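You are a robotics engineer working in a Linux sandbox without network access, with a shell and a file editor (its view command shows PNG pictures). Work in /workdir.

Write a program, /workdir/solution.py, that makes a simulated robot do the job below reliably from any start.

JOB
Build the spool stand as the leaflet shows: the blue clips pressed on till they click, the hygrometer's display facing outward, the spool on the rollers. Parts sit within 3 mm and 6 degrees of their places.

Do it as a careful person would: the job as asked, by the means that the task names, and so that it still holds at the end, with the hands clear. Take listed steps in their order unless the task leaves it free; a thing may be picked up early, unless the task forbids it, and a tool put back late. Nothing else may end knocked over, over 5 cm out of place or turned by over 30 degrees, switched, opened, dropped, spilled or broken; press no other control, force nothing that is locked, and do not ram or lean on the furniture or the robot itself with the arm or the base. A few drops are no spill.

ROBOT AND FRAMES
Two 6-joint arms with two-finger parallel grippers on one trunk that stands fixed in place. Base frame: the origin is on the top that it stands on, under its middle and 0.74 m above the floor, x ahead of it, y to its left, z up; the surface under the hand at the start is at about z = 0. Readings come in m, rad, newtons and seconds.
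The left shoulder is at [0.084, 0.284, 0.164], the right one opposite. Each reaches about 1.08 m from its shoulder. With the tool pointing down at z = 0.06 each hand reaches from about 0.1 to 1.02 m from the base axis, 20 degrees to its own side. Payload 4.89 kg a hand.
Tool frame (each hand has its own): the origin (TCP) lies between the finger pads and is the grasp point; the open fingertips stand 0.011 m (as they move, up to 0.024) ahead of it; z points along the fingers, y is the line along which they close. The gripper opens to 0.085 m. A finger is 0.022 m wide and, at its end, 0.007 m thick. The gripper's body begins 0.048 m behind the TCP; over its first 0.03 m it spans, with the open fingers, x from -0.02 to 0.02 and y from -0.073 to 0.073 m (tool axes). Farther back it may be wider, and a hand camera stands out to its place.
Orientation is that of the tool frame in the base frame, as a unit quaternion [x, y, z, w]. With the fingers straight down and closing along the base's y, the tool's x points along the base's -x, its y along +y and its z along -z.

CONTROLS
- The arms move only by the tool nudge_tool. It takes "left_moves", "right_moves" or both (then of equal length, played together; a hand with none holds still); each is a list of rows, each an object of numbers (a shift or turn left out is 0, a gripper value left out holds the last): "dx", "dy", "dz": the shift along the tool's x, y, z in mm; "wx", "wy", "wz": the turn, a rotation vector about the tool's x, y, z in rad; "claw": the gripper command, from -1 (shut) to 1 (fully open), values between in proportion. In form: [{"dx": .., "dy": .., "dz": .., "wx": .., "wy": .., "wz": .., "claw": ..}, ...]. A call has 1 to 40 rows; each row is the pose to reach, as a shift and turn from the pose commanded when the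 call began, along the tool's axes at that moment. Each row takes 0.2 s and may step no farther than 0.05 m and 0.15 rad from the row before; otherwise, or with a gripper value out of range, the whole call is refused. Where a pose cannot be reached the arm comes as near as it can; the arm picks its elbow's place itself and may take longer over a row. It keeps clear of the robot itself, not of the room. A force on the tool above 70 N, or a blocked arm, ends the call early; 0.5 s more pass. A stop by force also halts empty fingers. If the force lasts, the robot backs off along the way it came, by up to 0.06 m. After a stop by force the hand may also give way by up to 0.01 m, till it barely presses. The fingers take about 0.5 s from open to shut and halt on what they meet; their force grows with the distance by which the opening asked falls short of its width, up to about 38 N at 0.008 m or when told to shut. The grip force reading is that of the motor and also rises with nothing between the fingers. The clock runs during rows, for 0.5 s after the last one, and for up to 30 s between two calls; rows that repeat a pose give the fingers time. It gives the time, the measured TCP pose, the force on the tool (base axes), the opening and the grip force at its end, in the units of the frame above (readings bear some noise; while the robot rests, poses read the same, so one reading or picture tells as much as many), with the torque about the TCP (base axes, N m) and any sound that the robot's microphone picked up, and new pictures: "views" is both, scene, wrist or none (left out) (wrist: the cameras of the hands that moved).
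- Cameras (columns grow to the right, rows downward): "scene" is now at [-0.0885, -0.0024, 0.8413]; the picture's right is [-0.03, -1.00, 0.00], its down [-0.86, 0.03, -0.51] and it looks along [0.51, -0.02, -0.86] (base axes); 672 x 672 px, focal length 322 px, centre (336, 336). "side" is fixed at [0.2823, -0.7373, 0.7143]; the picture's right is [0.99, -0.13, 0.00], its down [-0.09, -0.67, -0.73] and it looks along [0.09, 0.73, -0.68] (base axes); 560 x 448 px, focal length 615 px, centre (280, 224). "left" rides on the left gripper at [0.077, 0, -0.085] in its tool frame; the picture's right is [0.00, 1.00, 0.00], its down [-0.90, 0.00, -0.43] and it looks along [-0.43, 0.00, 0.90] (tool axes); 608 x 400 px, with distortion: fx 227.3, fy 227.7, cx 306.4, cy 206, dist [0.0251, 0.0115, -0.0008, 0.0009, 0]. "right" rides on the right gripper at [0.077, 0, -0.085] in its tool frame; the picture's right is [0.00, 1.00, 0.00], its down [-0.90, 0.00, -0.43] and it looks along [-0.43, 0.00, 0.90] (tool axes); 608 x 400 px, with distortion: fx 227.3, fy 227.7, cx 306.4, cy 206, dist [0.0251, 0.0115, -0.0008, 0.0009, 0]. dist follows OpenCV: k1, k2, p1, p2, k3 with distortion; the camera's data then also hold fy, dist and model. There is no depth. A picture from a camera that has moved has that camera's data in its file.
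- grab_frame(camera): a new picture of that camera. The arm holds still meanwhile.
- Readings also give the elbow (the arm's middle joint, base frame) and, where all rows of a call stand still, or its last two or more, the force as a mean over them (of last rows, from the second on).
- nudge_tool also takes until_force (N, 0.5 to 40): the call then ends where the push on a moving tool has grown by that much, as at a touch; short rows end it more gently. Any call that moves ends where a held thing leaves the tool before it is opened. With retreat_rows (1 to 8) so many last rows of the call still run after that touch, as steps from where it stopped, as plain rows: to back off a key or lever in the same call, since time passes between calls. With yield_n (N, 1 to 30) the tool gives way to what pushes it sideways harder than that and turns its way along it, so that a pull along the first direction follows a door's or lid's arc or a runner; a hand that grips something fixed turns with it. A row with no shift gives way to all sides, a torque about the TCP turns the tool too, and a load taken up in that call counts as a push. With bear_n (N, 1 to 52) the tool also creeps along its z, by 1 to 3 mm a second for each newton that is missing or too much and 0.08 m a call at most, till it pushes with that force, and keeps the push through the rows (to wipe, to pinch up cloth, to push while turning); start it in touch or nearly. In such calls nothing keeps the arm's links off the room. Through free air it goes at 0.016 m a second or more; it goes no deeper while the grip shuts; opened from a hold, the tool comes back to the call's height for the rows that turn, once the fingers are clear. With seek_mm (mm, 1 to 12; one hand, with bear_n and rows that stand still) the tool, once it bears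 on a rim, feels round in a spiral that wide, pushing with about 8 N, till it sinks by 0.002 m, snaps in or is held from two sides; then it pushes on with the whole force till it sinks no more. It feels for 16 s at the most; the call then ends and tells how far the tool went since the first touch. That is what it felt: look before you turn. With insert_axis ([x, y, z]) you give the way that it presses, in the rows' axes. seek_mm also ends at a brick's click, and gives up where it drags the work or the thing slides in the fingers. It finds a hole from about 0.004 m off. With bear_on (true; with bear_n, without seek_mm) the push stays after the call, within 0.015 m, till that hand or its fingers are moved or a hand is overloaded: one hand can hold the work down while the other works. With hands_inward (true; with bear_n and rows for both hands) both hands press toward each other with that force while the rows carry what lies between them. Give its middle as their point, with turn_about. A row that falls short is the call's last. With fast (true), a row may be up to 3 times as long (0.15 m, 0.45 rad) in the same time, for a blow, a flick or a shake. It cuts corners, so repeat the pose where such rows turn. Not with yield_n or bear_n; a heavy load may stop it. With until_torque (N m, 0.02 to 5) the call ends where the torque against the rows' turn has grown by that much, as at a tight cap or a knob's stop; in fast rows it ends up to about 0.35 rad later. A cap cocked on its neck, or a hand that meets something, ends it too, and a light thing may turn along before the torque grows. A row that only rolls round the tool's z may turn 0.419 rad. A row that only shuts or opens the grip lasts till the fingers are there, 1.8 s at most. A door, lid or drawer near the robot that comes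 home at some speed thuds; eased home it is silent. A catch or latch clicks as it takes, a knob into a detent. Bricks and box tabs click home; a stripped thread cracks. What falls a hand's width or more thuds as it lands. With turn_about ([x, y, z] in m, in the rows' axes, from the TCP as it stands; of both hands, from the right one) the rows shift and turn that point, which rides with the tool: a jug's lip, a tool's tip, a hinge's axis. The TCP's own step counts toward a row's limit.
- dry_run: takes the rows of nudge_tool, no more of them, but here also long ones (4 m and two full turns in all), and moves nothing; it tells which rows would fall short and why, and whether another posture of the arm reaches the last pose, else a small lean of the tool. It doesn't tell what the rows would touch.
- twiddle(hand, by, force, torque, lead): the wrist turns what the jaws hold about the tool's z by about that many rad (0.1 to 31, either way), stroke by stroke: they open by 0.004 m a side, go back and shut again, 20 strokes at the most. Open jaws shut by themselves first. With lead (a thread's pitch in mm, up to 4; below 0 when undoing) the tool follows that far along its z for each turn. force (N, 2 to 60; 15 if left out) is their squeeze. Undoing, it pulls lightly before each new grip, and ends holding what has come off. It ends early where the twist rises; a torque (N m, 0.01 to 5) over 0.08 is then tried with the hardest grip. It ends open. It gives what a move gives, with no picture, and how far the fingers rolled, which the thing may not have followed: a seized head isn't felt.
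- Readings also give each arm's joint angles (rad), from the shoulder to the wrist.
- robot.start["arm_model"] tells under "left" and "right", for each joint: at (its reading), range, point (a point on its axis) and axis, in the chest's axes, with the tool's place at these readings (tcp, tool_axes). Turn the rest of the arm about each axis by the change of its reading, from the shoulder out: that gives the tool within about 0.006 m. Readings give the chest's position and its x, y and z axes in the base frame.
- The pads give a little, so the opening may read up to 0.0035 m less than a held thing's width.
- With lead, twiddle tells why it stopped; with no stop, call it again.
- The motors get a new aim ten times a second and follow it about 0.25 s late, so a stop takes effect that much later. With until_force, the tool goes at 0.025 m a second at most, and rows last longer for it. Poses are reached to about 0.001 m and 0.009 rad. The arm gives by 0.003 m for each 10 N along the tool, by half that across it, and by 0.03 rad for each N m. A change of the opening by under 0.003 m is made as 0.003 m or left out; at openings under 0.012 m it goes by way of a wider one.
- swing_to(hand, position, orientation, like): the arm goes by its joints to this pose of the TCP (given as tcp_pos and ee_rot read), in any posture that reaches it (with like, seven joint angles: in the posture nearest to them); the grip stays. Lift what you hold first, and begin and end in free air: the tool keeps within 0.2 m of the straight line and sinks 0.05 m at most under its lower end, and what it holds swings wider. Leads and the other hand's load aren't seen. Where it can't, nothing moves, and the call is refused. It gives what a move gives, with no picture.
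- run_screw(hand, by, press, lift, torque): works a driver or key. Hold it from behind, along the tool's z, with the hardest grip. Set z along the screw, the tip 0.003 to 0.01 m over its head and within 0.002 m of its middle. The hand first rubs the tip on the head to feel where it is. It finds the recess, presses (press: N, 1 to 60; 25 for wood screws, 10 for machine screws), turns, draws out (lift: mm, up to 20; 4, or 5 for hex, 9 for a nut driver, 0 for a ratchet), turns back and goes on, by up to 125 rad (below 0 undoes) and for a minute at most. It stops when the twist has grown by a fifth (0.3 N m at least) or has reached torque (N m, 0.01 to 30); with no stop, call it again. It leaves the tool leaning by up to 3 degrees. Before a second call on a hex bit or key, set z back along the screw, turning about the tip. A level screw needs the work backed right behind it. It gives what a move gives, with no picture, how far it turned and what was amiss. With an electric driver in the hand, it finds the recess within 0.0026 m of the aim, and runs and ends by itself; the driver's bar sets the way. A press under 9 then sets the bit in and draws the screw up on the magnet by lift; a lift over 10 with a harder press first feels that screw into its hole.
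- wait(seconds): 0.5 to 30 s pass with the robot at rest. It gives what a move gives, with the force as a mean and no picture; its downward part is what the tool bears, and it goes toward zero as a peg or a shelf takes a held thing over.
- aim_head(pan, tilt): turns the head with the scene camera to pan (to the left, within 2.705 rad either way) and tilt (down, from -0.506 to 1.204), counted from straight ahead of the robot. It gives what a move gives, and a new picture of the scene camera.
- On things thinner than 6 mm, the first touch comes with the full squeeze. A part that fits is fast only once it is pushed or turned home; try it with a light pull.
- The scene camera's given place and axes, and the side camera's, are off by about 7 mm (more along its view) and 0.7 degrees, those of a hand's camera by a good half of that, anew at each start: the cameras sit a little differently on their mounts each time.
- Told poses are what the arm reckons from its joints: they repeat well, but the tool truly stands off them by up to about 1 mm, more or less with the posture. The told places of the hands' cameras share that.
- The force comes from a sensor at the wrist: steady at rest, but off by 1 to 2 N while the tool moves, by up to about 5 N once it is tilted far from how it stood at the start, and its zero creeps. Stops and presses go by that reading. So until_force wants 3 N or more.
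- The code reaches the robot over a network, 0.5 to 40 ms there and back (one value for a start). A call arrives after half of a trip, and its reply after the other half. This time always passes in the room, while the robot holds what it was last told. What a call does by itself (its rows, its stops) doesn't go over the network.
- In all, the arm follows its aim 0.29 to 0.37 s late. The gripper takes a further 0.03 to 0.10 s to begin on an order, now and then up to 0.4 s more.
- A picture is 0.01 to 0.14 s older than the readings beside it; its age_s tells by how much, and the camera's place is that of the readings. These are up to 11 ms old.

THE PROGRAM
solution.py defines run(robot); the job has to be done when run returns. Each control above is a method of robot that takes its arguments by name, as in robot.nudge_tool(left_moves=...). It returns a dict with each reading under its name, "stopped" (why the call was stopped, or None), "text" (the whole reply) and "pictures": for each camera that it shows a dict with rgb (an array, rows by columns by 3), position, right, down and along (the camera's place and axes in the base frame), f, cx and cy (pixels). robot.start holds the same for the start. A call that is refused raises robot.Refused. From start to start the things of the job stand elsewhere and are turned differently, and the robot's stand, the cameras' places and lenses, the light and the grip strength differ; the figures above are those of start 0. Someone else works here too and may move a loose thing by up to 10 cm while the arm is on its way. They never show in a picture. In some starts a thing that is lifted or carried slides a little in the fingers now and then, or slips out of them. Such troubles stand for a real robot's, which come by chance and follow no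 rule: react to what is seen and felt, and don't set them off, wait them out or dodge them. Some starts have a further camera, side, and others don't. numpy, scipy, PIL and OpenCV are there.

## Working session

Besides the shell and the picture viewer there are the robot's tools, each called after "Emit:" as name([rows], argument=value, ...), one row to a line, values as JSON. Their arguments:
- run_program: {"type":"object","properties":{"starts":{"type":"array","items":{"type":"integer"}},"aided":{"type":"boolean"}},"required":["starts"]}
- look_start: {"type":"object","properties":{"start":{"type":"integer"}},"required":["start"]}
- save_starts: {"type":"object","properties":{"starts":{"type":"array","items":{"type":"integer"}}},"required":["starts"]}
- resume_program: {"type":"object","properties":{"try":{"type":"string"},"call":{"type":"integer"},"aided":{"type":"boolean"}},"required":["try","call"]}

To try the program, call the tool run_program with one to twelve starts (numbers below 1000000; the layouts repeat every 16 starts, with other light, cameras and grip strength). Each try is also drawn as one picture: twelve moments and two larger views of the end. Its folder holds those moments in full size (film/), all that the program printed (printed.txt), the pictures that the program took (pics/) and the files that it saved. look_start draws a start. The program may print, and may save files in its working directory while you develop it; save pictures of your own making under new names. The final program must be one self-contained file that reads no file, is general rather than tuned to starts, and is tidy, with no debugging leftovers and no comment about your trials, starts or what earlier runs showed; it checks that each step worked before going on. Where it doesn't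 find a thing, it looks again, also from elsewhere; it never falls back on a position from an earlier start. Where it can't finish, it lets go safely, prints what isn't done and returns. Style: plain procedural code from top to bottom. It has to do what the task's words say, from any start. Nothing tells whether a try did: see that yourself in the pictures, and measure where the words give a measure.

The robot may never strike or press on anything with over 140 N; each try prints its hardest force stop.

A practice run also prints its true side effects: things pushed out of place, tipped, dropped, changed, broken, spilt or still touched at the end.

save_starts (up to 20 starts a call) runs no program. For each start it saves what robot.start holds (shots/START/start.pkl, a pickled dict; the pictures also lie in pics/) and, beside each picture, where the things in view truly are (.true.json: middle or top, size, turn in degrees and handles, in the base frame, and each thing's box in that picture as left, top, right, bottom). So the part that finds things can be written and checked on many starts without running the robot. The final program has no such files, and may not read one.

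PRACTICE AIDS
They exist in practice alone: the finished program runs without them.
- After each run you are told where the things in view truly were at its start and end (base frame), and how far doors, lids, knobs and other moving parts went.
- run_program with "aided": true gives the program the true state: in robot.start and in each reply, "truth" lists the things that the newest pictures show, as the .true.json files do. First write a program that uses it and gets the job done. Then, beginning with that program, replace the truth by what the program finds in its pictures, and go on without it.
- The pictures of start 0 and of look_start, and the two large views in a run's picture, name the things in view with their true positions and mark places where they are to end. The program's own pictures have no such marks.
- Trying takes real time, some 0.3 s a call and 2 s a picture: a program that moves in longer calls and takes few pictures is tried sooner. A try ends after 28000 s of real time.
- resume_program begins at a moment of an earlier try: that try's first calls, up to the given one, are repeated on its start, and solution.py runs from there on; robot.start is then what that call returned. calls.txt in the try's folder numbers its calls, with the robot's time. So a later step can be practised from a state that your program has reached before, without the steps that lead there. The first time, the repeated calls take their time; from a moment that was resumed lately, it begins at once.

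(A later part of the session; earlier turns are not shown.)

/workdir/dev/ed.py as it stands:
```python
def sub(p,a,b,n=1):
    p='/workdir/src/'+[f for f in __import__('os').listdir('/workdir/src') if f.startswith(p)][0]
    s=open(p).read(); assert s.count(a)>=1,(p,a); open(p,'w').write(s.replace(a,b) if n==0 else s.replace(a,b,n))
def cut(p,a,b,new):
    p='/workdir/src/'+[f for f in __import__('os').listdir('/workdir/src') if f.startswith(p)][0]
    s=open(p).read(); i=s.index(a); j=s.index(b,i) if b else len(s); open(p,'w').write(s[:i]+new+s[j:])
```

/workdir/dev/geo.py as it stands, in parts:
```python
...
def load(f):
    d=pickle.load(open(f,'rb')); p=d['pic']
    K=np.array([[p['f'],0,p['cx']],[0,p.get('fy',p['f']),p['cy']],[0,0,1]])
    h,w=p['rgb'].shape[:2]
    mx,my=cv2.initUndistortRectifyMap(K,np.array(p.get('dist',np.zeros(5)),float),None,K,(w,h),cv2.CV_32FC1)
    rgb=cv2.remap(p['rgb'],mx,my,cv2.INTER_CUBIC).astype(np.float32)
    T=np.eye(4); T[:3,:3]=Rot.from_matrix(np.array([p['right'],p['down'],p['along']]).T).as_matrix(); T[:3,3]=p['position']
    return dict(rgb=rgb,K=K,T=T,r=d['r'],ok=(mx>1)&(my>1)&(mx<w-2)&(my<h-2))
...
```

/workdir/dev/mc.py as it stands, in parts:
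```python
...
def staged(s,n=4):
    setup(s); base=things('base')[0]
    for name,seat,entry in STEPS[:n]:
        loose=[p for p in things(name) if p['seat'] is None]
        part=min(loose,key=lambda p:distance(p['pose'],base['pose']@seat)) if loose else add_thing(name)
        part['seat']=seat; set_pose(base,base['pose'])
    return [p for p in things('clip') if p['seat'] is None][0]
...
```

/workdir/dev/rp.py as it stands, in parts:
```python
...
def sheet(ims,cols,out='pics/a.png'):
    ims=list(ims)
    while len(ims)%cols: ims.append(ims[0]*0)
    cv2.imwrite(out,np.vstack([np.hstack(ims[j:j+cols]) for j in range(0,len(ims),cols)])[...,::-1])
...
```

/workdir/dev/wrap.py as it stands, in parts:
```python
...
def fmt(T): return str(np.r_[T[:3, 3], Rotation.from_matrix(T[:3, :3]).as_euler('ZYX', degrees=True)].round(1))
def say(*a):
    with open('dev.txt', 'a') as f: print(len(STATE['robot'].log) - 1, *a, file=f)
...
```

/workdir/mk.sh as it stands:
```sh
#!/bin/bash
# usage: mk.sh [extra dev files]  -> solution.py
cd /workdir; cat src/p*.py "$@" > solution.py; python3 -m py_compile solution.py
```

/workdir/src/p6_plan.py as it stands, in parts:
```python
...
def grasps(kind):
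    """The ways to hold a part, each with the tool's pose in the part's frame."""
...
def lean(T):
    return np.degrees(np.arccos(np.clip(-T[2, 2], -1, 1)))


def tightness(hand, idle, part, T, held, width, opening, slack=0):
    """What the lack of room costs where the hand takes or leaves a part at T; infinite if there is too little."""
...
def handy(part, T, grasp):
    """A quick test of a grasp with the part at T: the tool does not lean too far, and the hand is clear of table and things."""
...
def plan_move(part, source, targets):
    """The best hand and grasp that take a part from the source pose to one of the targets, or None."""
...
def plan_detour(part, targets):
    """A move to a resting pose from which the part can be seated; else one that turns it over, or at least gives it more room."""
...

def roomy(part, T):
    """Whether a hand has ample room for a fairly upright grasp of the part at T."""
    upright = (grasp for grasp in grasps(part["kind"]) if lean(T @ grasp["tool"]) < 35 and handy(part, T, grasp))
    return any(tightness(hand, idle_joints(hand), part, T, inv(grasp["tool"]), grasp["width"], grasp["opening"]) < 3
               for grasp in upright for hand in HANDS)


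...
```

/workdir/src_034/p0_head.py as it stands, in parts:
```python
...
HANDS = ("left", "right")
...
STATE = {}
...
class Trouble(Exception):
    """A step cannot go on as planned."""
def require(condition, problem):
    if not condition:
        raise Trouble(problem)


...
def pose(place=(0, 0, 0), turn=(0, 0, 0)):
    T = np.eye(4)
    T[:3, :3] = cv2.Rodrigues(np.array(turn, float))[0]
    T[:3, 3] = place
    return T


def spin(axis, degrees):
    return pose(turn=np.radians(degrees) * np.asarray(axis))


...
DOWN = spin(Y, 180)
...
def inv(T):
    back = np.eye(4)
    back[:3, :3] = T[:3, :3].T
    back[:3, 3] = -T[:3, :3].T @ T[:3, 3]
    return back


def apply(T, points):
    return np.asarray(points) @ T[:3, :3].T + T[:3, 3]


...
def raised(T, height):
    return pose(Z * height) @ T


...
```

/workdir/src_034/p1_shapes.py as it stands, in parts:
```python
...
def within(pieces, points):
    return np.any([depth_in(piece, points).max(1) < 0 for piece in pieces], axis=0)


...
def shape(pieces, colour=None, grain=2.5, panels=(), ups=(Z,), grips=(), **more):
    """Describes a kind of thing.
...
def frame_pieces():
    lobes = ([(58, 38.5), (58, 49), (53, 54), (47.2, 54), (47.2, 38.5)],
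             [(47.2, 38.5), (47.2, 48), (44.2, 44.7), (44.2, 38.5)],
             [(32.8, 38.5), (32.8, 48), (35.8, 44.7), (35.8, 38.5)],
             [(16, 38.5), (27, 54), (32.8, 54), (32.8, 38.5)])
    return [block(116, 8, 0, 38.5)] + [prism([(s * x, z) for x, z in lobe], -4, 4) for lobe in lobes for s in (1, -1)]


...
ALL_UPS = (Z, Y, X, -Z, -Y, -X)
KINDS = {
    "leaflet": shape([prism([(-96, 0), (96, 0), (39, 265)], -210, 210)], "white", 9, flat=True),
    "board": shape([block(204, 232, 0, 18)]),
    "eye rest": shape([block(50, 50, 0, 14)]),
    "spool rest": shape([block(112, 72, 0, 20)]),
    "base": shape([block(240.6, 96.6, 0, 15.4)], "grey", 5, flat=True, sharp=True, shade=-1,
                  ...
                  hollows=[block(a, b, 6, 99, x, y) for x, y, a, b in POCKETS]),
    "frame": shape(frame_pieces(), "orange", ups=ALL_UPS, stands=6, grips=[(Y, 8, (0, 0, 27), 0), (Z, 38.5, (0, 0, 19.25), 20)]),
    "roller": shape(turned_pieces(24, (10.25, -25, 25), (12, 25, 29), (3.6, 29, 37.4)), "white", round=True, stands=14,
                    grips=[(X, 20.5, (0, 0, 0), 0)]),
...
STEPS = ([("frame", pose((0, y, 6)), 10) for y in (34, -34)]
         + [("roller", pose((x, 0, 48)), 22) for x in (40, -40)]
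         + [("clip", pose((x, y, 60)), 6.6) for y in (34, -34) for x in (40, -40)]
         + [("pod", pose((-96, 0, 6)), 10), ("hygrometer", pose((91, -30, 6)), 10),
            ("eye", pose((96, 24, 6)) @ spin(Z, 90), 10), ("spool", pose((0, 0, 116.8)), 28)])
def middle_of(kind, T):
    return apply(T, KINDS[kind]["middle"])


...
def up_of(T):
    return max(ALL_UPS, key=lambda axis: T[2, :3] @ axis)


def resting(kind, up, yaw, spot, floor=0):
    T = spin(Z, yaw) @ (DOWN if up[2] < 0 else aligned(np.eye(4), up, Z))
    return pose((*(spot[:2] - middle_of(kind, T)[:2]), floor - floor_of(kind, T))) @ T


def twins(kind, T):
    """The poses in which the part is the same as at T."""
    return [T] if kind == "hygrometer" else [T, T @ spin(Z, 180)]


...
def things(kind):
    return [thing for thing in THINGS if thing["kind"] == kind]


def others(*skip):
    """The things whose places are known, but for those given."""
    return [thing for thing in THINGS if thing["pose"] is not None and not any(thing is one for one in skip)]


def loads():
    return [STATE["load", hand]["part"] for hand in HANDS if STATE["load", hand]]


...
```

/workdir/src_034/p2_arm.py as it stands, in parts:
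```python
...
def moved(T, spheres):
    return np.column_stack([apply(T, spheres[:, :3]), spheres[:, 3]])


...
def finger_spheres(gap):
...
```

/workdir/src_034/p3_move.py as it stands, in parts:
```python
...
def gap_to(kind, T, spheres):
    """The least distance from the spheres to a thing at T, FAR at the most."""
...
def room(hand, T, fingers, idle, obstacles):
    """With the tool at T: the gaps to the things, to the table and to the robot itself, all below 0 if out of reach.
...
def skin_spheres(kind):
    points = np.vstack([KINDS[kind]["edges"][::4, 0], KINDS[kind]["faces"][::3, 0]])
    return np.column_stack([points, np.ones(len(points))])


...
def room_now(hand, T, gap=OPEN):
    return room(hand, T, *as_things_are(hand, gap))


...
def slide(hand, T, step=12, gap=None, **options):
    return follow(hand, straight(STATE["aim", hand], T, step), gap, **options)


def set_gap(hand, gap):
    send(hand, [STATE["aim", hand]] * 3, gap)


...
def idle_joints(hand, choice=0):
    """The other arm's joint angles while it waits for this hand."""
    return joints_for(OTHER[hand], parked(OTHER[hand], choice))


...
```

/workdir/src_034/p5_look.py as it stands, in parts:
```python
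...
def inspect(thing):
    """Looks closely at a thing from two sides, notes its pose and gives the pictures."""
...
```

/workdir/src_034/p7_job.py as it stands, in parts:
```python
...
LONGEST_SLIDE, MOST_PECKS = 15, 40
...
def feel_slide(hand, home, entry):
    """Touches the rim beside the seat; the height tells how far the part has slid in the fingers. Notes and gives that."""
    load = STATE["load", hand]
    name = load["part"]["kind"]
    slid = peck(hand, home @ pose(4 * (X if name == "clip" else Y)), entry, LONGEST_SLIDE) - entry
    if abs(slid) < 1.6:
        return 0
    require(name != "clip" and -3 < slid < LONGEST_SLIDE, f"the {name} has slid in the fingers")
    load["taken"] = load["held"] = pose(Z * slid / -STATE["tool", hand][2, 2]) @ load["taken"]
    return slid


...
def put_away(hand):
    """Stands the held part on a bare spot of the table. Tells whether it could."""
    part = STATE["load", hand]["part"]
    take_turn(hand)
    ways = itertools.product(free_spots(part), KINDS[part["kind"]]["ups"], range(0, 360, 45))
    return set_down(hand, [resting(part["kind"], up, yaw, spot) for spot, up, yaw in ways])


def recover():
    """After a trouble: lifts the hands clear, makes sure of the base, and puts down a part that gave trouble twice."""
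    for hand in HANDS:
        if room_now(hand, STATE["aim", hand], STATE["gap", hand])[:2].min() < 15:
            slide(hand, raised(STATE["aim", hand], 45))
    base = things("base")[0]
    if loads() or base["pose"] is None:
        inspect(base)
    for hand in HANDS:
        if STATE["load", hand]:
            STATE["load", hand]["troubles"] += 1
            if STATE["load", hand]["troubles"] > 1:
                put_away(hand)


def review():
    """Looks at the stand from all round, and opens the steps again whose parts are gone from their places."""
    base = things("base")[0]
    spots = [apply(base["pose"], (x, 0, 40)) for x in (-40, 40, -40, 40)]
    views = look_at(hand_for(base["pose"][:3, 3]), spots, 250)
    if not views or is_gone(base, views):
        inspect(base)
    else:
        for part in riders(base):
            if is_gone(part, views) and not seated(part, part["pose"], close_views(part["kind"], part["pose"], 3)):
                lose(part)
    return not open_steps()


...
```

```bash
cd /workdir && python3 - <<'EOF'
exec(open('/workdir/dev/ed.py').read())
s=open('src/p6_plan.py').read()
i=s.index('def roomy(')
s=s[:i]+'''def cramp(part, T):
    """How cramped the part would lie at T, by the room for its most upright grasps and by how near the other things are."""
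    upright = sorted(grasps(part["kind"]), key=lambda grasp: lean(T @ grasp["tool"]))
    fitting = itertools.islice((grasp for grasp in upright if handy(part, T, grasp)), 0, 60, 5)
    costs = [tightness(hand, idle_joints(hand), part, T, inv(grasp["tool"]), grasp["width"], grasp["opening"])
             + lean(T @ grasp["tool"]) / 10 for grasp in fitting for hand in HANDS]
    above = np.array([[*middle_of(part["kind"], T) + 30 * Z, 100]])
    return min(costs + [40]) + sum(np.exp(-gap_to(other["kind"], other["pose"], above) / 50) for other in others(part)) / 3


def touches(part):
    """The hands and tool poses that have room to rest the shut fingertips on the part's top, the most upright first."""
    corners, tips = apply(part["pose"], KINDS[part["kind"]]["corners"]), finger_spheres(0)
    top = corners[corners[:, 2] > corners[:, 2].max() - 1].mean(0)
    ways = [spin(Z, heading)[:3, 0] for heading in range(0, 360, 30)]
    placings = ([(np.eye(4), top)] + [(np.eye(4), top + off * way) for off in (4, 8) for way in ways]
                + [(spin(np.cross(Z, way), slant), top + off * way) for slant in (15, 30, 45, 60) for off in (0, 4) for way in ways])
    for (slant, spot), yaw, hand in itertools.product(placings, range(0, 360, 15), HANDS):
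        T = slant @ spin(Z, yaw) @ DOWN
        points = apply(T, tips[:, :3]) - tips[:, 3:] * Z
        T = pose(spot - points[points[:, 2] < points[:, 2].min() + 1].mean(0)) @ T
        if glides(hand, part, [T, raised(T, 12), raised(T, 25)]):
            yield hand, T


def glides(hand, part, poses):
    """Whether the shut hand is clear of all but the part in these poses."""
    return all(np.all(room(hand, T, finger_spheres(0), idle_joints(hand), others(part)) > [1.5, 1, 3]) for T in poses)


def plan_drags(part):
    """Ways to draw a part to a less cramped place, the best first, each as the hand, the tool's pose on the part and the shift."""
    skin, choices, goals = moved(part["pose"], skin_spheres(part["kind"])), list(itertools.islice(touches(part), 0, 400, 3)), []
    for length, heading in itertools.product((16, 32, 56, 96, 160), range(0, 360, 15)) if choices else ():
        stages = [pose(way * spin(Z, heading)[:3, 0]) for way in range(0, length + 1, 8)]
        gaps = np.array([[gap_to(other["kind"], other["pose"], moved(stage, skin)) for other in others(part)] for stage in stages])
        if np.all(gaps > np.minimum(gaps[0], 2) - 1) and 60 < middle_of(part["kind"], stages[-1] @ part["pose"])[0]:
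            goals.append((cramp(part, stages[-1] @ part["pose"]) + length / 100, stages))
    now = cramp(part, part["pose"])
    for cost, stages in sorted(goals, key=lambda goal: goal[0]):
        for hand, T in choices if cost < now else ():
            if glides(hand, part, [raised(stages[-1] @ T, 40)] + [stage @ T for stage in stages[::-1]]):
                yield hand, T, stages[-1]
                break
'''
open('src/p6_plan.py','w').write(s)
sub('p7','''    require(name != "clip" and -3 < slid < LONGEST_SLIDE, f"the {name} has slid in the fingers")
''','''    if name == "clip" or not -3 < slid < LONGEST_SLIDE:
        load["troubles"] += name == "clip"
        raise Trouble(f"the {name} has slid in the fingers")
''')
cut('p7','def recover():','def review():','''def recover():
    """After a trouble: lifts the hands clear, puts down a part that gave trouble twice, and makes sure of the base."""
    for hand in HANDS:
        if room_now(hand, STATE["aim", hand], STATE["gap", hand])[:2].min() < 15:
            slide(hand, raised(STATE["aim", hand], 45))
        if STATE["load", hand]:
            STATE["load", hand]["troubles"] += 1
            if STATE["load", hand]["troubles"] > 1:
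                put_away(hand)
    base = things("base")[0]
    if loads() or base["pose"] is None:
        inspect(base)


''')
EOF
cat dev/ed.py; grep -n "def recover" -A16 src/p7_job.py
cat > dev/dg.py <<'EOF'
import sys; ARG=sys.argv[1:]; sys.argv=['x']
exec(open('/workdir/dev/mc.py').read())
def solve(part,seat,n=4):
    base=things('base')[0]; homes=[base['pose']@o for o in twins(part['kind'],seat)]; out=[]
    for k in range(n):
        t0=time.time()
        p=plan_move(part,part['pose'],homes)
        if p: return out+[f'direct']
        p,rest=plan_detour(part,homes)
        if p: return out+[f'detour {up_of(rest)}']
        t1=time.time(); d=next(plan_drags(part),None)
        if not d: return out+[f'FAIL({t1-t0:.0f}s,{time.time()-t1:.0f}s)']
        out.append(f"drag {d[0][0]} lean{lean(d[1]):.0f} {d[2][:2,3].round()} ({t1-t0:.0f}s,{time.time()-t1:.0f}s)"); part['pose']=d[2]@part['pose']
    return out+['MANY']
if ARG and ARG[0]=='known':
    staged(0,0); part=things('frame')[0]; part['pose']=resting('frame',Y,-84,np.array([513,37.])); print(things('base')[0]['pose'][:2,3],solve(part,STEPS[0][1]),flush=True)
    part['pose']=resting('frame',-Y,-84,np.array([513,37.])); print(solve(part,STEPS[0][1]),flush=True)
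    part=staged(2,6); base=things('base')[0]
    for yaw in (0,45,180): 
        part['pose']=base['pose']@resting('clip',X,yaw,np.array([-26.7,20.4]),16); print(yaw,solve(part,STEPS[6][1]),flush=True)
EOF
time python3 dev/dg.py known
```

```text
def sub(p,a,b,n=1):
    p='/workdir/src/'+[f for f in __import__('os').listdir('/workdir/src') if f.startswith(p)][0]
    s=open(p).read(); assert s.count(a)>=1,(p,a); open(p,'w').write(s.replace(a,b) if n==0 else s.replace(a,b,n))
def cut(p,a,b,new):
    p='/workdir/src/'+[f for f in __import__('os').listdir('/workdir/src') if f.startswith(p)][0]
    s=open(p).read(); i=s.index(a); j=s.index(b,i) if b else len(s); open(p,'w').write(s[:i]+new+s[j:])
260:def recover():
261-    """After a trouble: lifts the hands clear, puts down a part that gave trouble twice, and makes sure of the base."""
262-    for hand in HANDS:
263-        if room_now(hand, STATE["aim", hand], STATE["gap", hand])[:2].min() < 15:
264-            slide(hand, raised(STATE["aim", hand], 45))
265-        if STATE["load", hand]:
266-            STATE["load", hand]["troubles"] += 1
267-            if STATE["load", hand]["troubles"] > 1:
268-                put_away(hand)
269-    base = things("base")[0]
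270-    if loads() or base["pose"] is None:
271-        inspect(base)
272-
273-
274-def review():
275-    """Looks at the stand from all round, and opens the steps again whose parts are gone from their places."""
276-    base = things("base")[0]
[436. -57.] ['drag l lean0 [ -0. -16.] (6s,5s)', 'FAIL(5s,4s)']
['FAIL(5s,4s)']
0 ['FAIL(10s,22s)']
45 ['FAIL(10s,22s)']
180 ['drag l lean15 [-16.  28.] (10s,41s)', 'detour [1. 0. 0.]']
real	2m32.105s
user	2m30.505s
sys	0m0.121s
```

```bash
cd /workdir && python3 - <<'EOF'
exec(open('/workdir/dev/ed.py').read())
cut('p7','def recover():','def review():','''def recover():
    """After a trouble: lifts the hands clear and makes sure of the base. A part that gave trouble before is put down."""
    base = things("base")[0]
    for hand in HANDS:
        if room_now(hand, STATE["aim", hand], STATE["gap", hand])[:2].min() < 15:
            slide(hand, raised(STATE["aim", hand], 45))
    for hand in HANDS:
        load = STATE["load", hand]
        if base["pose"] is None or load and load["troubles"] != 1:
            inspect(base)
        if load:
            load["troubles"] += 1
            if load["troubles"] > 1:
                put_away(hand)


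''')
EOF
cat >> dev/mc.py <<'EOF'
def topview(centre,scale=2.0,size=700,extra=()):
    im=np.full((size,size,3),235,np.uint8)
    COL={'orange':(255,140,0),'blue':(0,0,255),'green':(0,160,0),'yellow':(200,200,0),'black':(0,0,0),'white':(150,150,150),'grey':(90,90,90),'spool':(160,0,160),None:(160,120,60)}
    px=lambda P:np.column_stack([size/2-(P[:,1]-centre[1])*scale,size/2-(P[:,0]-centre[0])*scale]).round().astype(np.int32)
    for th in list(others())+list(extra):
        for pc in KINDS[th['kind']]['pieces']: cv2.polylines(im,[cv2.convexHull(px(apply(th['pose'],pc['corners'])))],True,th.get('col') or COL[KINDS[th['kind']]['colour']],1)
    return im
EOF
cat > /tmp/t.py <<'EOF'
import sys; sys.argv=['x']
exec(open('/workdir/dev/mc.py').read())
staged(0,0); part=things('frame')[0]; part['pose']=resting('frame',Y,-84,np.array([513,37.]))
a=topview((450,0),1.2)
print([(o['kind'],round(gap_to(o['kind'],o['pose'],moved(part['pose'],skin_spheres('frame'))),1)) for o in others(part)])
ch=list(itertools.islice(touches(part),0,400,3)); print(len(ch),set((h,round(lean(T))) for h,T in ch), cramp(part,part['pose']))
skin=moved(part['pose'],skin_spheres('frame'))
for length, heading in itertools.product((32,56, 96, 160), range(0, 360, 15)):
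        stages = [pose(way * spin(Z, heading)[:3, 0]) for way in range(0, length + 1, 8)]
        gaps = np.array([[gap_to(other["kind"], other["pose"], moved(stage, skin)) for other in others(part)] for stage in stages])
        if np.all(gaps > np.minimum(gaps[0], 2) - 1): print(length,heading,round(cramp(part,stages[-1]@part['pose']),1),end='; ')
part=staged(2,6); base=things('base')[0]; part['pose']=base['pose']@resting('clip',X,0,np.array([-26.7,20.4]),16)
print([(o['kind'],round(gap_to(o['kind'],o['pose'],moved(part['pose'],skin_spheres('clip'))),1)) for o in others(part)])
b=topview(base['pose'][:2,3],2.5); sheet([a,b],2)
ch=list(itertools.islice(touches(part),0,400,3)); print(len(ch),set((h,round(lean(T))) for h,T in ch), cramp(part,part['pose']))
EOF
python3 /tmp/t.py
```

```text
[('base', np.float64(-0.2)), ('roller', 40), ('frame', 40), ('roller', 40), ('pod', 40), ('hygrometer', 40), ('eye', 40), ('spool', 40), ('clip', 40), ('clip', 40), ('clip', 40), ('clip', 40), ('leaflet', np.float64(3.1)), ('board', np.float64(10.5)), ('eye rest', 40), ('spool rest', 40)]
134 {('right', 0), ('left', 0)} 44.75076356714463
[('base', np.float64(-0.4)), ('frame', np.float64(2.8)), ('roller', np.float64(-0.4)), ('frame', 40), ('roller', 40), ('pod', 40), ('hygrometer', 40), ('eye', 40), ('spool', 40), ('clip', np.float64(15.2)), ('clip', 40), ('clip', 40), ('leaflet', 40), ('board', 40), ('eye rest', 40), ('spool rest', 40)]
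0 set() 51.39948952769183
```

View /workdir/pics/a.png

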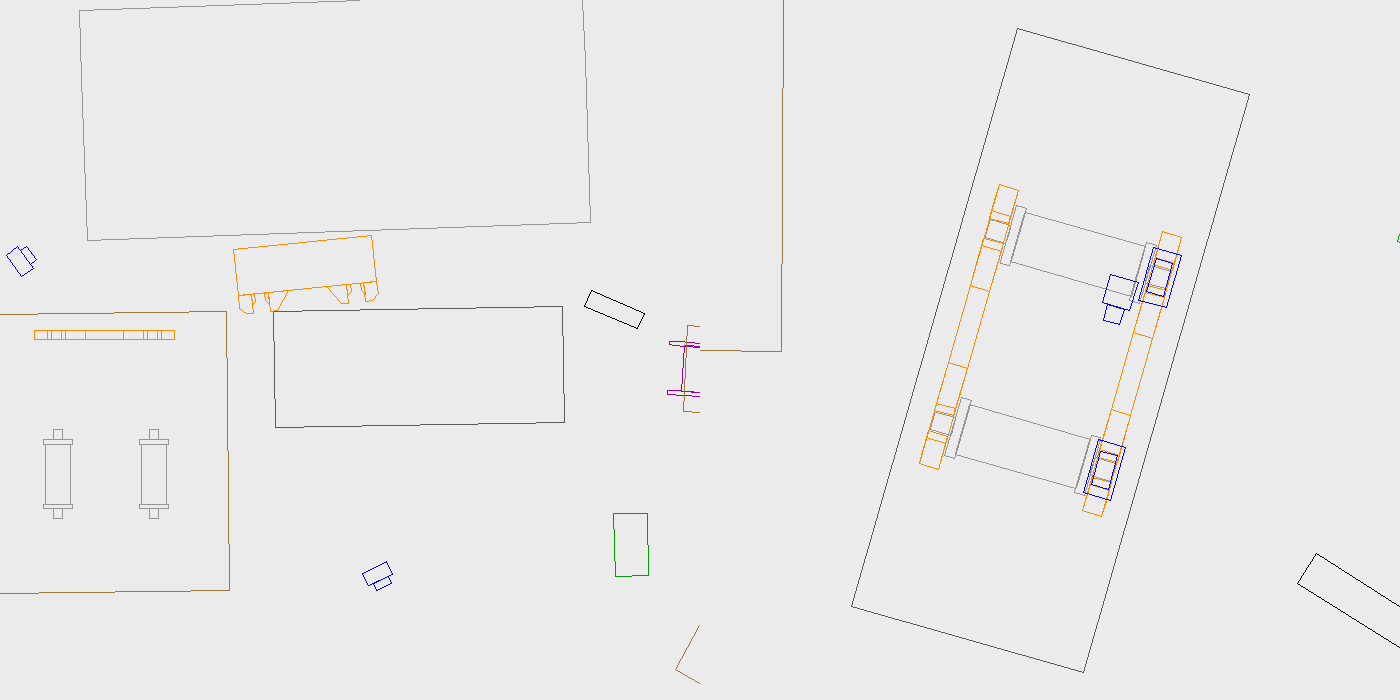

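```bash
cd /workdir && python3 - <<'EOF'
import cv2,glob,numpy as np
a=sorted(glob.glob('runs/034_start48/pics/*_[lr]*.png'),key=lambda f:int(f.split('/')[-1].split('_')[0]))[-2:]
b=sorted(glob.glob('runs/034_start50/pics/*_[lr]*.png'),key=lambda f:int(f.split('/')[-1].split('_')[0]))[-2:]
ims=[cv2.resize(cv2.imread(f)[::-1,::-1][60:360,130:480],None,fx=2,fy=2,interpolation=cv2.INTER_CUBIC) for f in a+b]
cv2.imwrite('pics/a.png',np.vstack([np.hstack(ims[:2]),np.hstack(ims[2:])]))
EOF
```

```text
(no output)
```

View /workdir/pics/a.png

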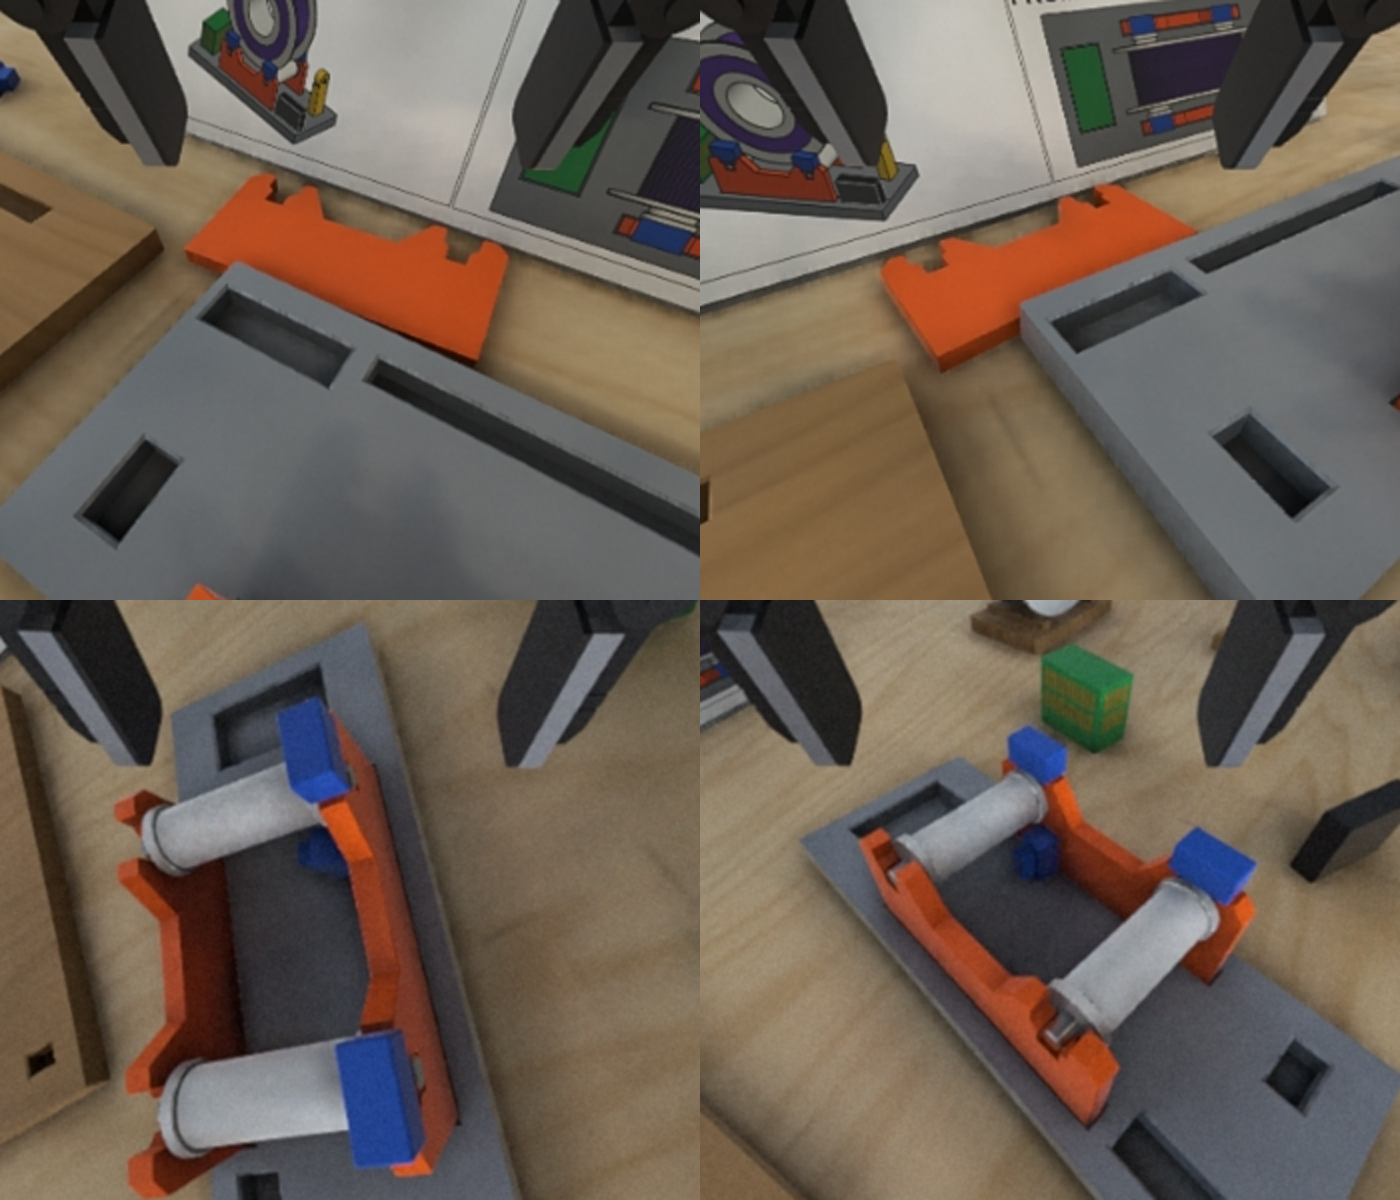

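```bash
cd /workdir && python3 - <<'EOF'
exec(open('/workdir/dev/ed.py').read())
cut('p6','def touches(','def glides(','''def touches(part):
    """The hands and tool poses that have room to rest the shut fingertips on the part's top, the most upright first."""
    kind, tips = KINDS[part["kind"]], finger_spheres(0)
    corners, ways = apply(part["pose"], kind["corners"]), [spin(Z, heading)[:3, 0] for heading in range(0, 360, 30)]
    top = corners[corners[:, 2] > corners[:, 2].max() - 1].mean(0)
    placings = ([(np.eye(4), top)] + [(np.eye(4), top + off * way) for off in (5, 10, 14) for way in ways]
                + [(spin(np.cross(Z, way), slant), top + off * way) for slant in (15, 30, 45, 60) for off in (0, 4) for way in ways])
    for (slant, spot), yaw, hand in itertools.product(placings, range(0, 360, 15), HANDS):
        T = slant @ spin(Z, yaw) @ DOWN
        points = apply(T, tips[:, :3]) - tips[:, 3:] * Z
        lowest = points[points[:, 2] < points[:, 2].min() + 1]
        shift = pose(spot - lowest.mean(0))
        resting_on = within(kind["pieces"], apply(inv(part["pose"]) @ shift, lowest - 2.5 * Z))
        if resting_on.mean() > 0.15 and glides(hand, part, [raised(shift @ T, height) for height in (0, 12, 25)]):
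            yield hand, shift @ T


''')
sub('p6','''    for length, heading in itertools.product((16, 32, 56, 96, 160), range(0, 360, 15)) if choices else ():''','''    for length, heading in itertools.product((16, 32, 48, 72, 104, 160), range(0, 360, 10)) if choices else ():''')
sub('p6','''np.all(gaps > np.minimum(gaps[0], 2) - 1)''','''np.all(gaps > np.minimum(gaps[0], 0) - 2.5)''')
sub('p1','''    "frame": shape(frame_pieces(), "orange", ups=ALL_UPS, stands=6, grips=[(Y, 8, (0, 0, 27), 0), (Z, 38.5, (0, 0, 19.25), 20)]),''','''    "frame": shape(frame_pieces(), "orange", ups=ALL_UPS, stands=6,
                   grips=[(Y, 8, (0, 0, 27), 0), (Z, 38.5, (0, 0, 19.25), 20), (Z, 54, (40, 0, 27), 26), (Z, 54, (-40, 0, 27), 26)]),''')
EOF
time python3 dev/dg.py known
```

```text
[436. -57.] ['drag l lean0 [  5. -15.] (11s,12s)', 'FAIL(10s,13s)']
['drag l lean0 [  5. -15.] (10s,8s)', 'drag l lean0 [ 0. 72.] (10s,10s)', 'detour [-0. -1. -0.]']
0 ['FAIL(10s,19s)']
45 ['FAIL(10s,21s)']
180 ['drag l lean0 [-16.  28.] (10s,106s)', 'detour [1. 0. 0.]']
real	7m39.977s
user	7m35.450s
sys	0m0.128s
```

```bash
cd /workdir && cat > dev/dropf.py <<'EOF'


# ======== dev: injected drops of frames and rollers; only the first steps
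DROPPED, KINDS_DROPPED, LAST_STEP = [], ('frame', 'roller'), 4
_follow = follow
def follow(hand, poses, gap=None, **o):
    load = STATE['load', hand]
    if load and load['part']['kind'] in KINDS_DROPPED and not any(p is load['part'] for p in DROPPED) and sys._getframe(1).f_code.co_name == 'travel' and len(poses) > 3:
        DROPPED.append(load['part']); rng = np.random.default_rng(int(abs(STATE['tool', hand][0, 3]) * 1000))
        k = int(rng.uniform(0, 1) * len(poses)); _follow(hand, poses[:k]); say('TROUBLE x injected drop', load['part']['kind'], fmt(load['part']['pose']))
        set_gap(hand, min(85, load['width'] + 20)); set_gap(hand, 0)
    return _follow(hand, poses, gap, **o)
_open_steps = open_steps
def open_steps(): return [s for s in _open_steps() if any(s is t for t in STEPS[:LAST_STEP])]
def review(): return True
MOST_TROUBLES = 2
EOF
./mk.sh dev/wrap.py dev/dropf.py
```

```text
(no output)
```

Emit:
run_program(starts=[0,3,9,14], aided=true)

```text
start 0: the program ran to its end; ended at 478 s after 308 calls; force stops 0; side effects: none; picture: runs/035_start0/film.png
truly, at the start (base frame, m): stand base middle [0.436, -0.057, 0.008], turned 91.0 degrees; orange side frame middle [0.417, 0.205, 0.033], turned -90.0 degrees; white roller middle [0.347, 0.244, 0.026], turned -90.0 degrees; orange side frame middle [0.463, 0.205, 0.033], turned -90.0 degrees; white roller middle [0.347, 0.164, 0.026], turned -90.0 degrees; green desiccant pod middle [0.288, -0.234, 0.022], turned -89.0 degrees; black hygrometer middle [0.484, -0.22, 0.019], turned -113.0 degrees; yellow filament eye middle [0.194, -0.305, 0.04], turned -119.0 degrees; small sample spool middle [0.432, -0.335, 0.084], turned -93.0 degrees; blue axle clip middle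 [0.298, 0.396, 0.006], turned 85.0 degrees; blue axle clip middle [0.398, 0.372, 0.006], turned -22.0 degrees; blue axle clip middle [0.261, -0.024, 0.006], turned 116.0 degrees; blue axle clip middle [0.526, 0.273, 0.006], turned -144.0 degrees; leaflet middle [0.645, 0.013, 0.133], turned -88.0 degrees; spool rest middle [0.432, -0.333, 0.01], turned -93.0 degrees; parts board middle [0.365, 0.205, 0.009], turned -90.0 degrees
truly, at the end (base frame, m): stand base middle [0.436, -0.057, 0.008], turned 91.0 degrees; orange side frame middle [0.402, -0.058, 0.033], turned -89.0 degrees; white roller middle [0.437, -0.097, 0.048], turned -89.0 degrees; orange side frame middle [0.47, -0.056, 0.033], turned -89.0 degrees; white roller middle [0.435, -0.017, 0.048], turned -89.0 degrees; green desiccant pod middle [0.288, -0.234, 0.022], turned -89.0 degrees; black hygrometer middle [0.484, -0.22, 0.019], turned -113.0 degrees; yellow filament eye middle [0.194, -0.305, 0.04], turned -119.0 degrees; small sample spool middle [0.432, -0.335, 0.084], turned -93.0 degrees; blue axle clip middle [0.298, 0.396, 0.006], turned 85.0 degrees; blue axle clip middle [0.398, 0.372, 0.006], turned -22.0 degrees; blue axle clip middle [0.261, -0.024, 0.006], turned 116.0 degrees; blue axle clip middle [0.526, 0.273, 0.006], turned -144.0 degrees
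Trying again: the frame left the fingers
Trying again: the frame left the fingers
Trying again: the roller left the fingers
Trying again: the roller left the fingers
The spool stand is built.

start 3: the program ran to its end; ended at 838 s after 455 calls; force stops 0; side effects: none; picture: runs/035_start3/film.png
truly, at the start (base frame, m): stand base middle [0.341, 0.009, 0.008], turned -85.0 degrees; orange side frame middle [0.417, 0.255, 0.033], turned -90.0 degrees; white roller middle [0.347, 0.294, 0.026], turned -90.0 degrees; orange side frame middle [0.463, 0.255, 0.033], turned -90.0 degrees; white roller middle [0.347, 0.214, 0.026], turned -90.0 degrees; green desiccant pod middle [0.229, -0.101, 0.022], turned 121.0 degrees; black hygrometer middle [0.274, -0.334, 0.019], turned 146.0 degrees; yellow filament eye middle [0.333, -0.248, 0.04], turned -108.0 degrees; small sample spool middle [0.45, -0.285, 0.084], turned -124.0 degrees; blue axle clip middle [0.18, 0.131, 0.006], turned -33.0 degrees; blue axle clip middle [0.561, 0.255, 0.006], turned -74.0 degrees; blue axle clip middle [0.248, 0.06, 0.006], turned -82.0 degrees; blue axle clip middle [0.471, 0.05, 0.006], turned 7.0 degrees; leaflet middle [0.637, -0.035, 0.133], turned -92.0 degrees; spool rest middle [0.451, -0.284, 0.01], turned -124.0 degrees; parts board middle [0.365, 0.255, 0.009], turned -90.0 degrees
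truly, at the end (base frame, m): stand base middle [0.341, 0.009, 0.008], turned -85.0 degrees; orange side frame middle [0.375, 0.012, 0.033], turned -85.0 degrees; white roller middle [0.338, 0.049, 0.048], turned -86.0 degrees; orange side frame middle [0.307, 0.006, 0.033], turned -85.0 degrees; white roller middle [0.345, -0.031, 0.048], turned 95.0 degrees; green desiccant pod middle [0.229, -0.101, 0.022], turned 121.0 degrees; black hygrometer middle [0.274, -0.334, 0.019], turned 146.0 degrees; yellow filament eye middle [0.333, -0.248, 0.04], turned -108.0 degrees; small sample spool middle [0.45, -0.285, 0.084], turned -124.0 degrees; blue axle clip middle [0.18, 0.131, 0.006], turned -33.0 degrees; blue axle clip middle [0.561, 0.255, 0.006], turned -74.0 degrees; blue axle clip middle [0.248, 0.06, 0.006], turned -82.0 degrees; blue axle clip middle [0.471, 0.05, 0.006], turned 7.0 degrees
Trying again: the frame left the fingers
Trying again: the frame left the fingers
Trying again: the roller left the fingers
Trying again: the roller left the fingers
The spool stand is built.

start 9: the program ran to its end; ended at 658 s after 399 calls; force stops 0; side effects: none; picture: runs/035_start9/film.png
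truly, at the start (base frame, m): stand base middle [0.38, -0.045, 0.008], turned 146.0 degrees; orange side frame middle [0.417, 0.205, 0.033], turned -90.0 degrees; white roller middle [0.347, 0.244, 0.026], turned -90.0 degrees; orange side frame middle [0.463, 0.205, 0.033], turned -90.0 degrees; white roller middle [0.347, 0.164, 0.026], turned -90.0 degrees; green desiccant pod middle [0.178, -0.18, 0.022], turned -53.0 degrees; black hygrometer middle [0.348, -0.294, 0.019], turned -32.0 degrees; yellow filament eye middle [0.23, -0.381, 0.04], turned -54.0 degrees; small sample spool middle [0.451, -0.315, 0.084], turned -106.0 degrees; blue axle clip middle [0.594, 0.094, 0.006], turned 128.0 degrees; blue axle clip middle [0.13, 0.198, 0.006], turned 74.0 degrees; blue axle clip middle [0.098, 0.026, 0.006], turned 65.0 degrees; blue axle clip middle [0.179, -0.03, 0.006], turned 58.0 degrees; leaflet middle [0.642, -0.18, 0.133], turned -87.0 degrees; spool rest middle [0.452, -0.314, 0.01], turned -106.0 degrees; parts board middle [0.365, 0.205, 0.009], turned -90.0 degrees
truly, at the end (base frame, m): stand base middle [0.38, -0.045, 0.008], turned 146.0 degrees; orange side frame middle [0.362, -0.073, 0.033], turned 146.0 degrees; white roller middle [0.414, -0.067, 0.048], turned -34.0 degrees; orange side frame middle [0.4, -0.017, 0.033], turned -34.0 degrees; white roller middle [0.347, -0.023, 0.048], turned -34.0 degrees; green desiccant pod middle [0.178, -0.18, 0.022], turned -53.0 degrees; black hygrometer middle [0.348, -0.294, 0.019], turned -32.0 degrees; yellow filament eye middle [0.23, -0.381, 0.04], turned -54.0 degrees; small sample spool middle [0.451, -0.315, 0.084], turned -106.0 degrees; blue axle clip middle [0.594, 0.094, 0.006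], turned 128.0 degrees; blue axle clip middle [0.13, 0.198, 0.006], turned 74.0 degrees; blue axle clip middle [0.098, 0.026, 0.006], turned 65.0 degrees; blue axle clip middle [0.179, -0.03, 0.006], turned 58.0 degrees
Trying again: the frame left the fingers
Trying again: the frame left the fingers
Trying again: the frame left the fingers
Trying again: the roller left the fingers
Trying again: the roller left the fingers
The spool stand is built.

start 14: the program ran to its end; ended at 3495 s after 2055 calls; force stops 0; side effects: none; picture: runs/035_start14/film.png
truly, at the start (base frame, m): stand base middle [0.373, -0.072, 0.008], turned -106.0 degrees; orange side frame middle [0.358, 0.222, 0.033], turned -94.0 degrees; white roller middle [0.29, 0.266, 0.026], turned -94.0 degrees; orange side frame middle [0.404, 0.219, 0.033], turned -94.0 degrees; white roller middle [0.285, 0.186, 0.026], turned -94.0 degrees; green desiccant pod middle [0.238, -0.159, 0.022], turned 101.0 degrees; black hygrometer middle [0.34, -0.49, 0.019], turned 158.0 degrees; yellow filament eye middle [0.207, -0.349, 0.04], turned -102.0 degrees; small sample spool middle [0.454, -0.32, 0.084], turned -69.0 degrees; blue axle clip middle [0.152, -0.069, 0.006], turned 30.0 degrees; blue axle clip middle [0.327, 0.384, 0.006], turned -129.0 degrees; blue axle clip middle [0.211, 0.038, 0.006], turned 11.0 degrees; blue axle clip middle [0.16, -0.136, 0.006], turned -21.0 degrees; leaflet middle [0.64, -0.013, 0.133], turned -97.0 degrees; spool rest middle [0.453, -0.318, 0.01], turned -69.0 degrees; parts board middle [0.306, 0.225, 0.009], turned -94.0 degrees
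truly, at the end (base frame, m): stand base middle [0.373, -0.072, 0.008], turned -106.0 degrees; orange side frame middle [0.34, -0.062, 0.033], turned -106.0 degrees; white roller middle [0.29, 0.265, 0.026], turned -94.0 degrees; orange side frame middle [0.406, -0.082, 0.033], turned -107.0 degrees; white roller middle [0.231, 0.03, 0.012], turned -121.0 degrees; green desiccant pod middle [0.238, -0.159, 0.022], turned 101.0 degrees; black hygrometer middle [0.34, -0.49, 0.019], turned 158.0 degrees; yellow filament eye middle [0.207, -0.349, 0.04], turned -102.0 degrees; small sample spool middle [0.454, -0.32, 0.084], turned -69.0 degrees; blue axle clip middle [0.152, -0.069, 0.006], turned 30.0 degrees; blue axle clip middle [0.327, 0.384, 0.006], turned -129.0 degrees; blue axle clip middle [0.204, 0.022, 0.006], turned 14.0 degrees; blue axle clip middle [0.16, -0.136, 0.006], turned -21.0 degrees
Trying again: the frame left the fingers
Trying again: the frame left the fingers
Trying again: the roller left the fingers
Trying again: the roller cannot be found
Trying again: the roller cannot be found
Trying again: the roller cannot be found
Trying again: the roller cannot be found
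Trying again: the roller cannot be found
Trying again: the roller cannot be found
Trying again: the roller cannot be found
Trying again: the roller cannot be found
Trying again: the roller cannot be found
Not done: roller, roller
```

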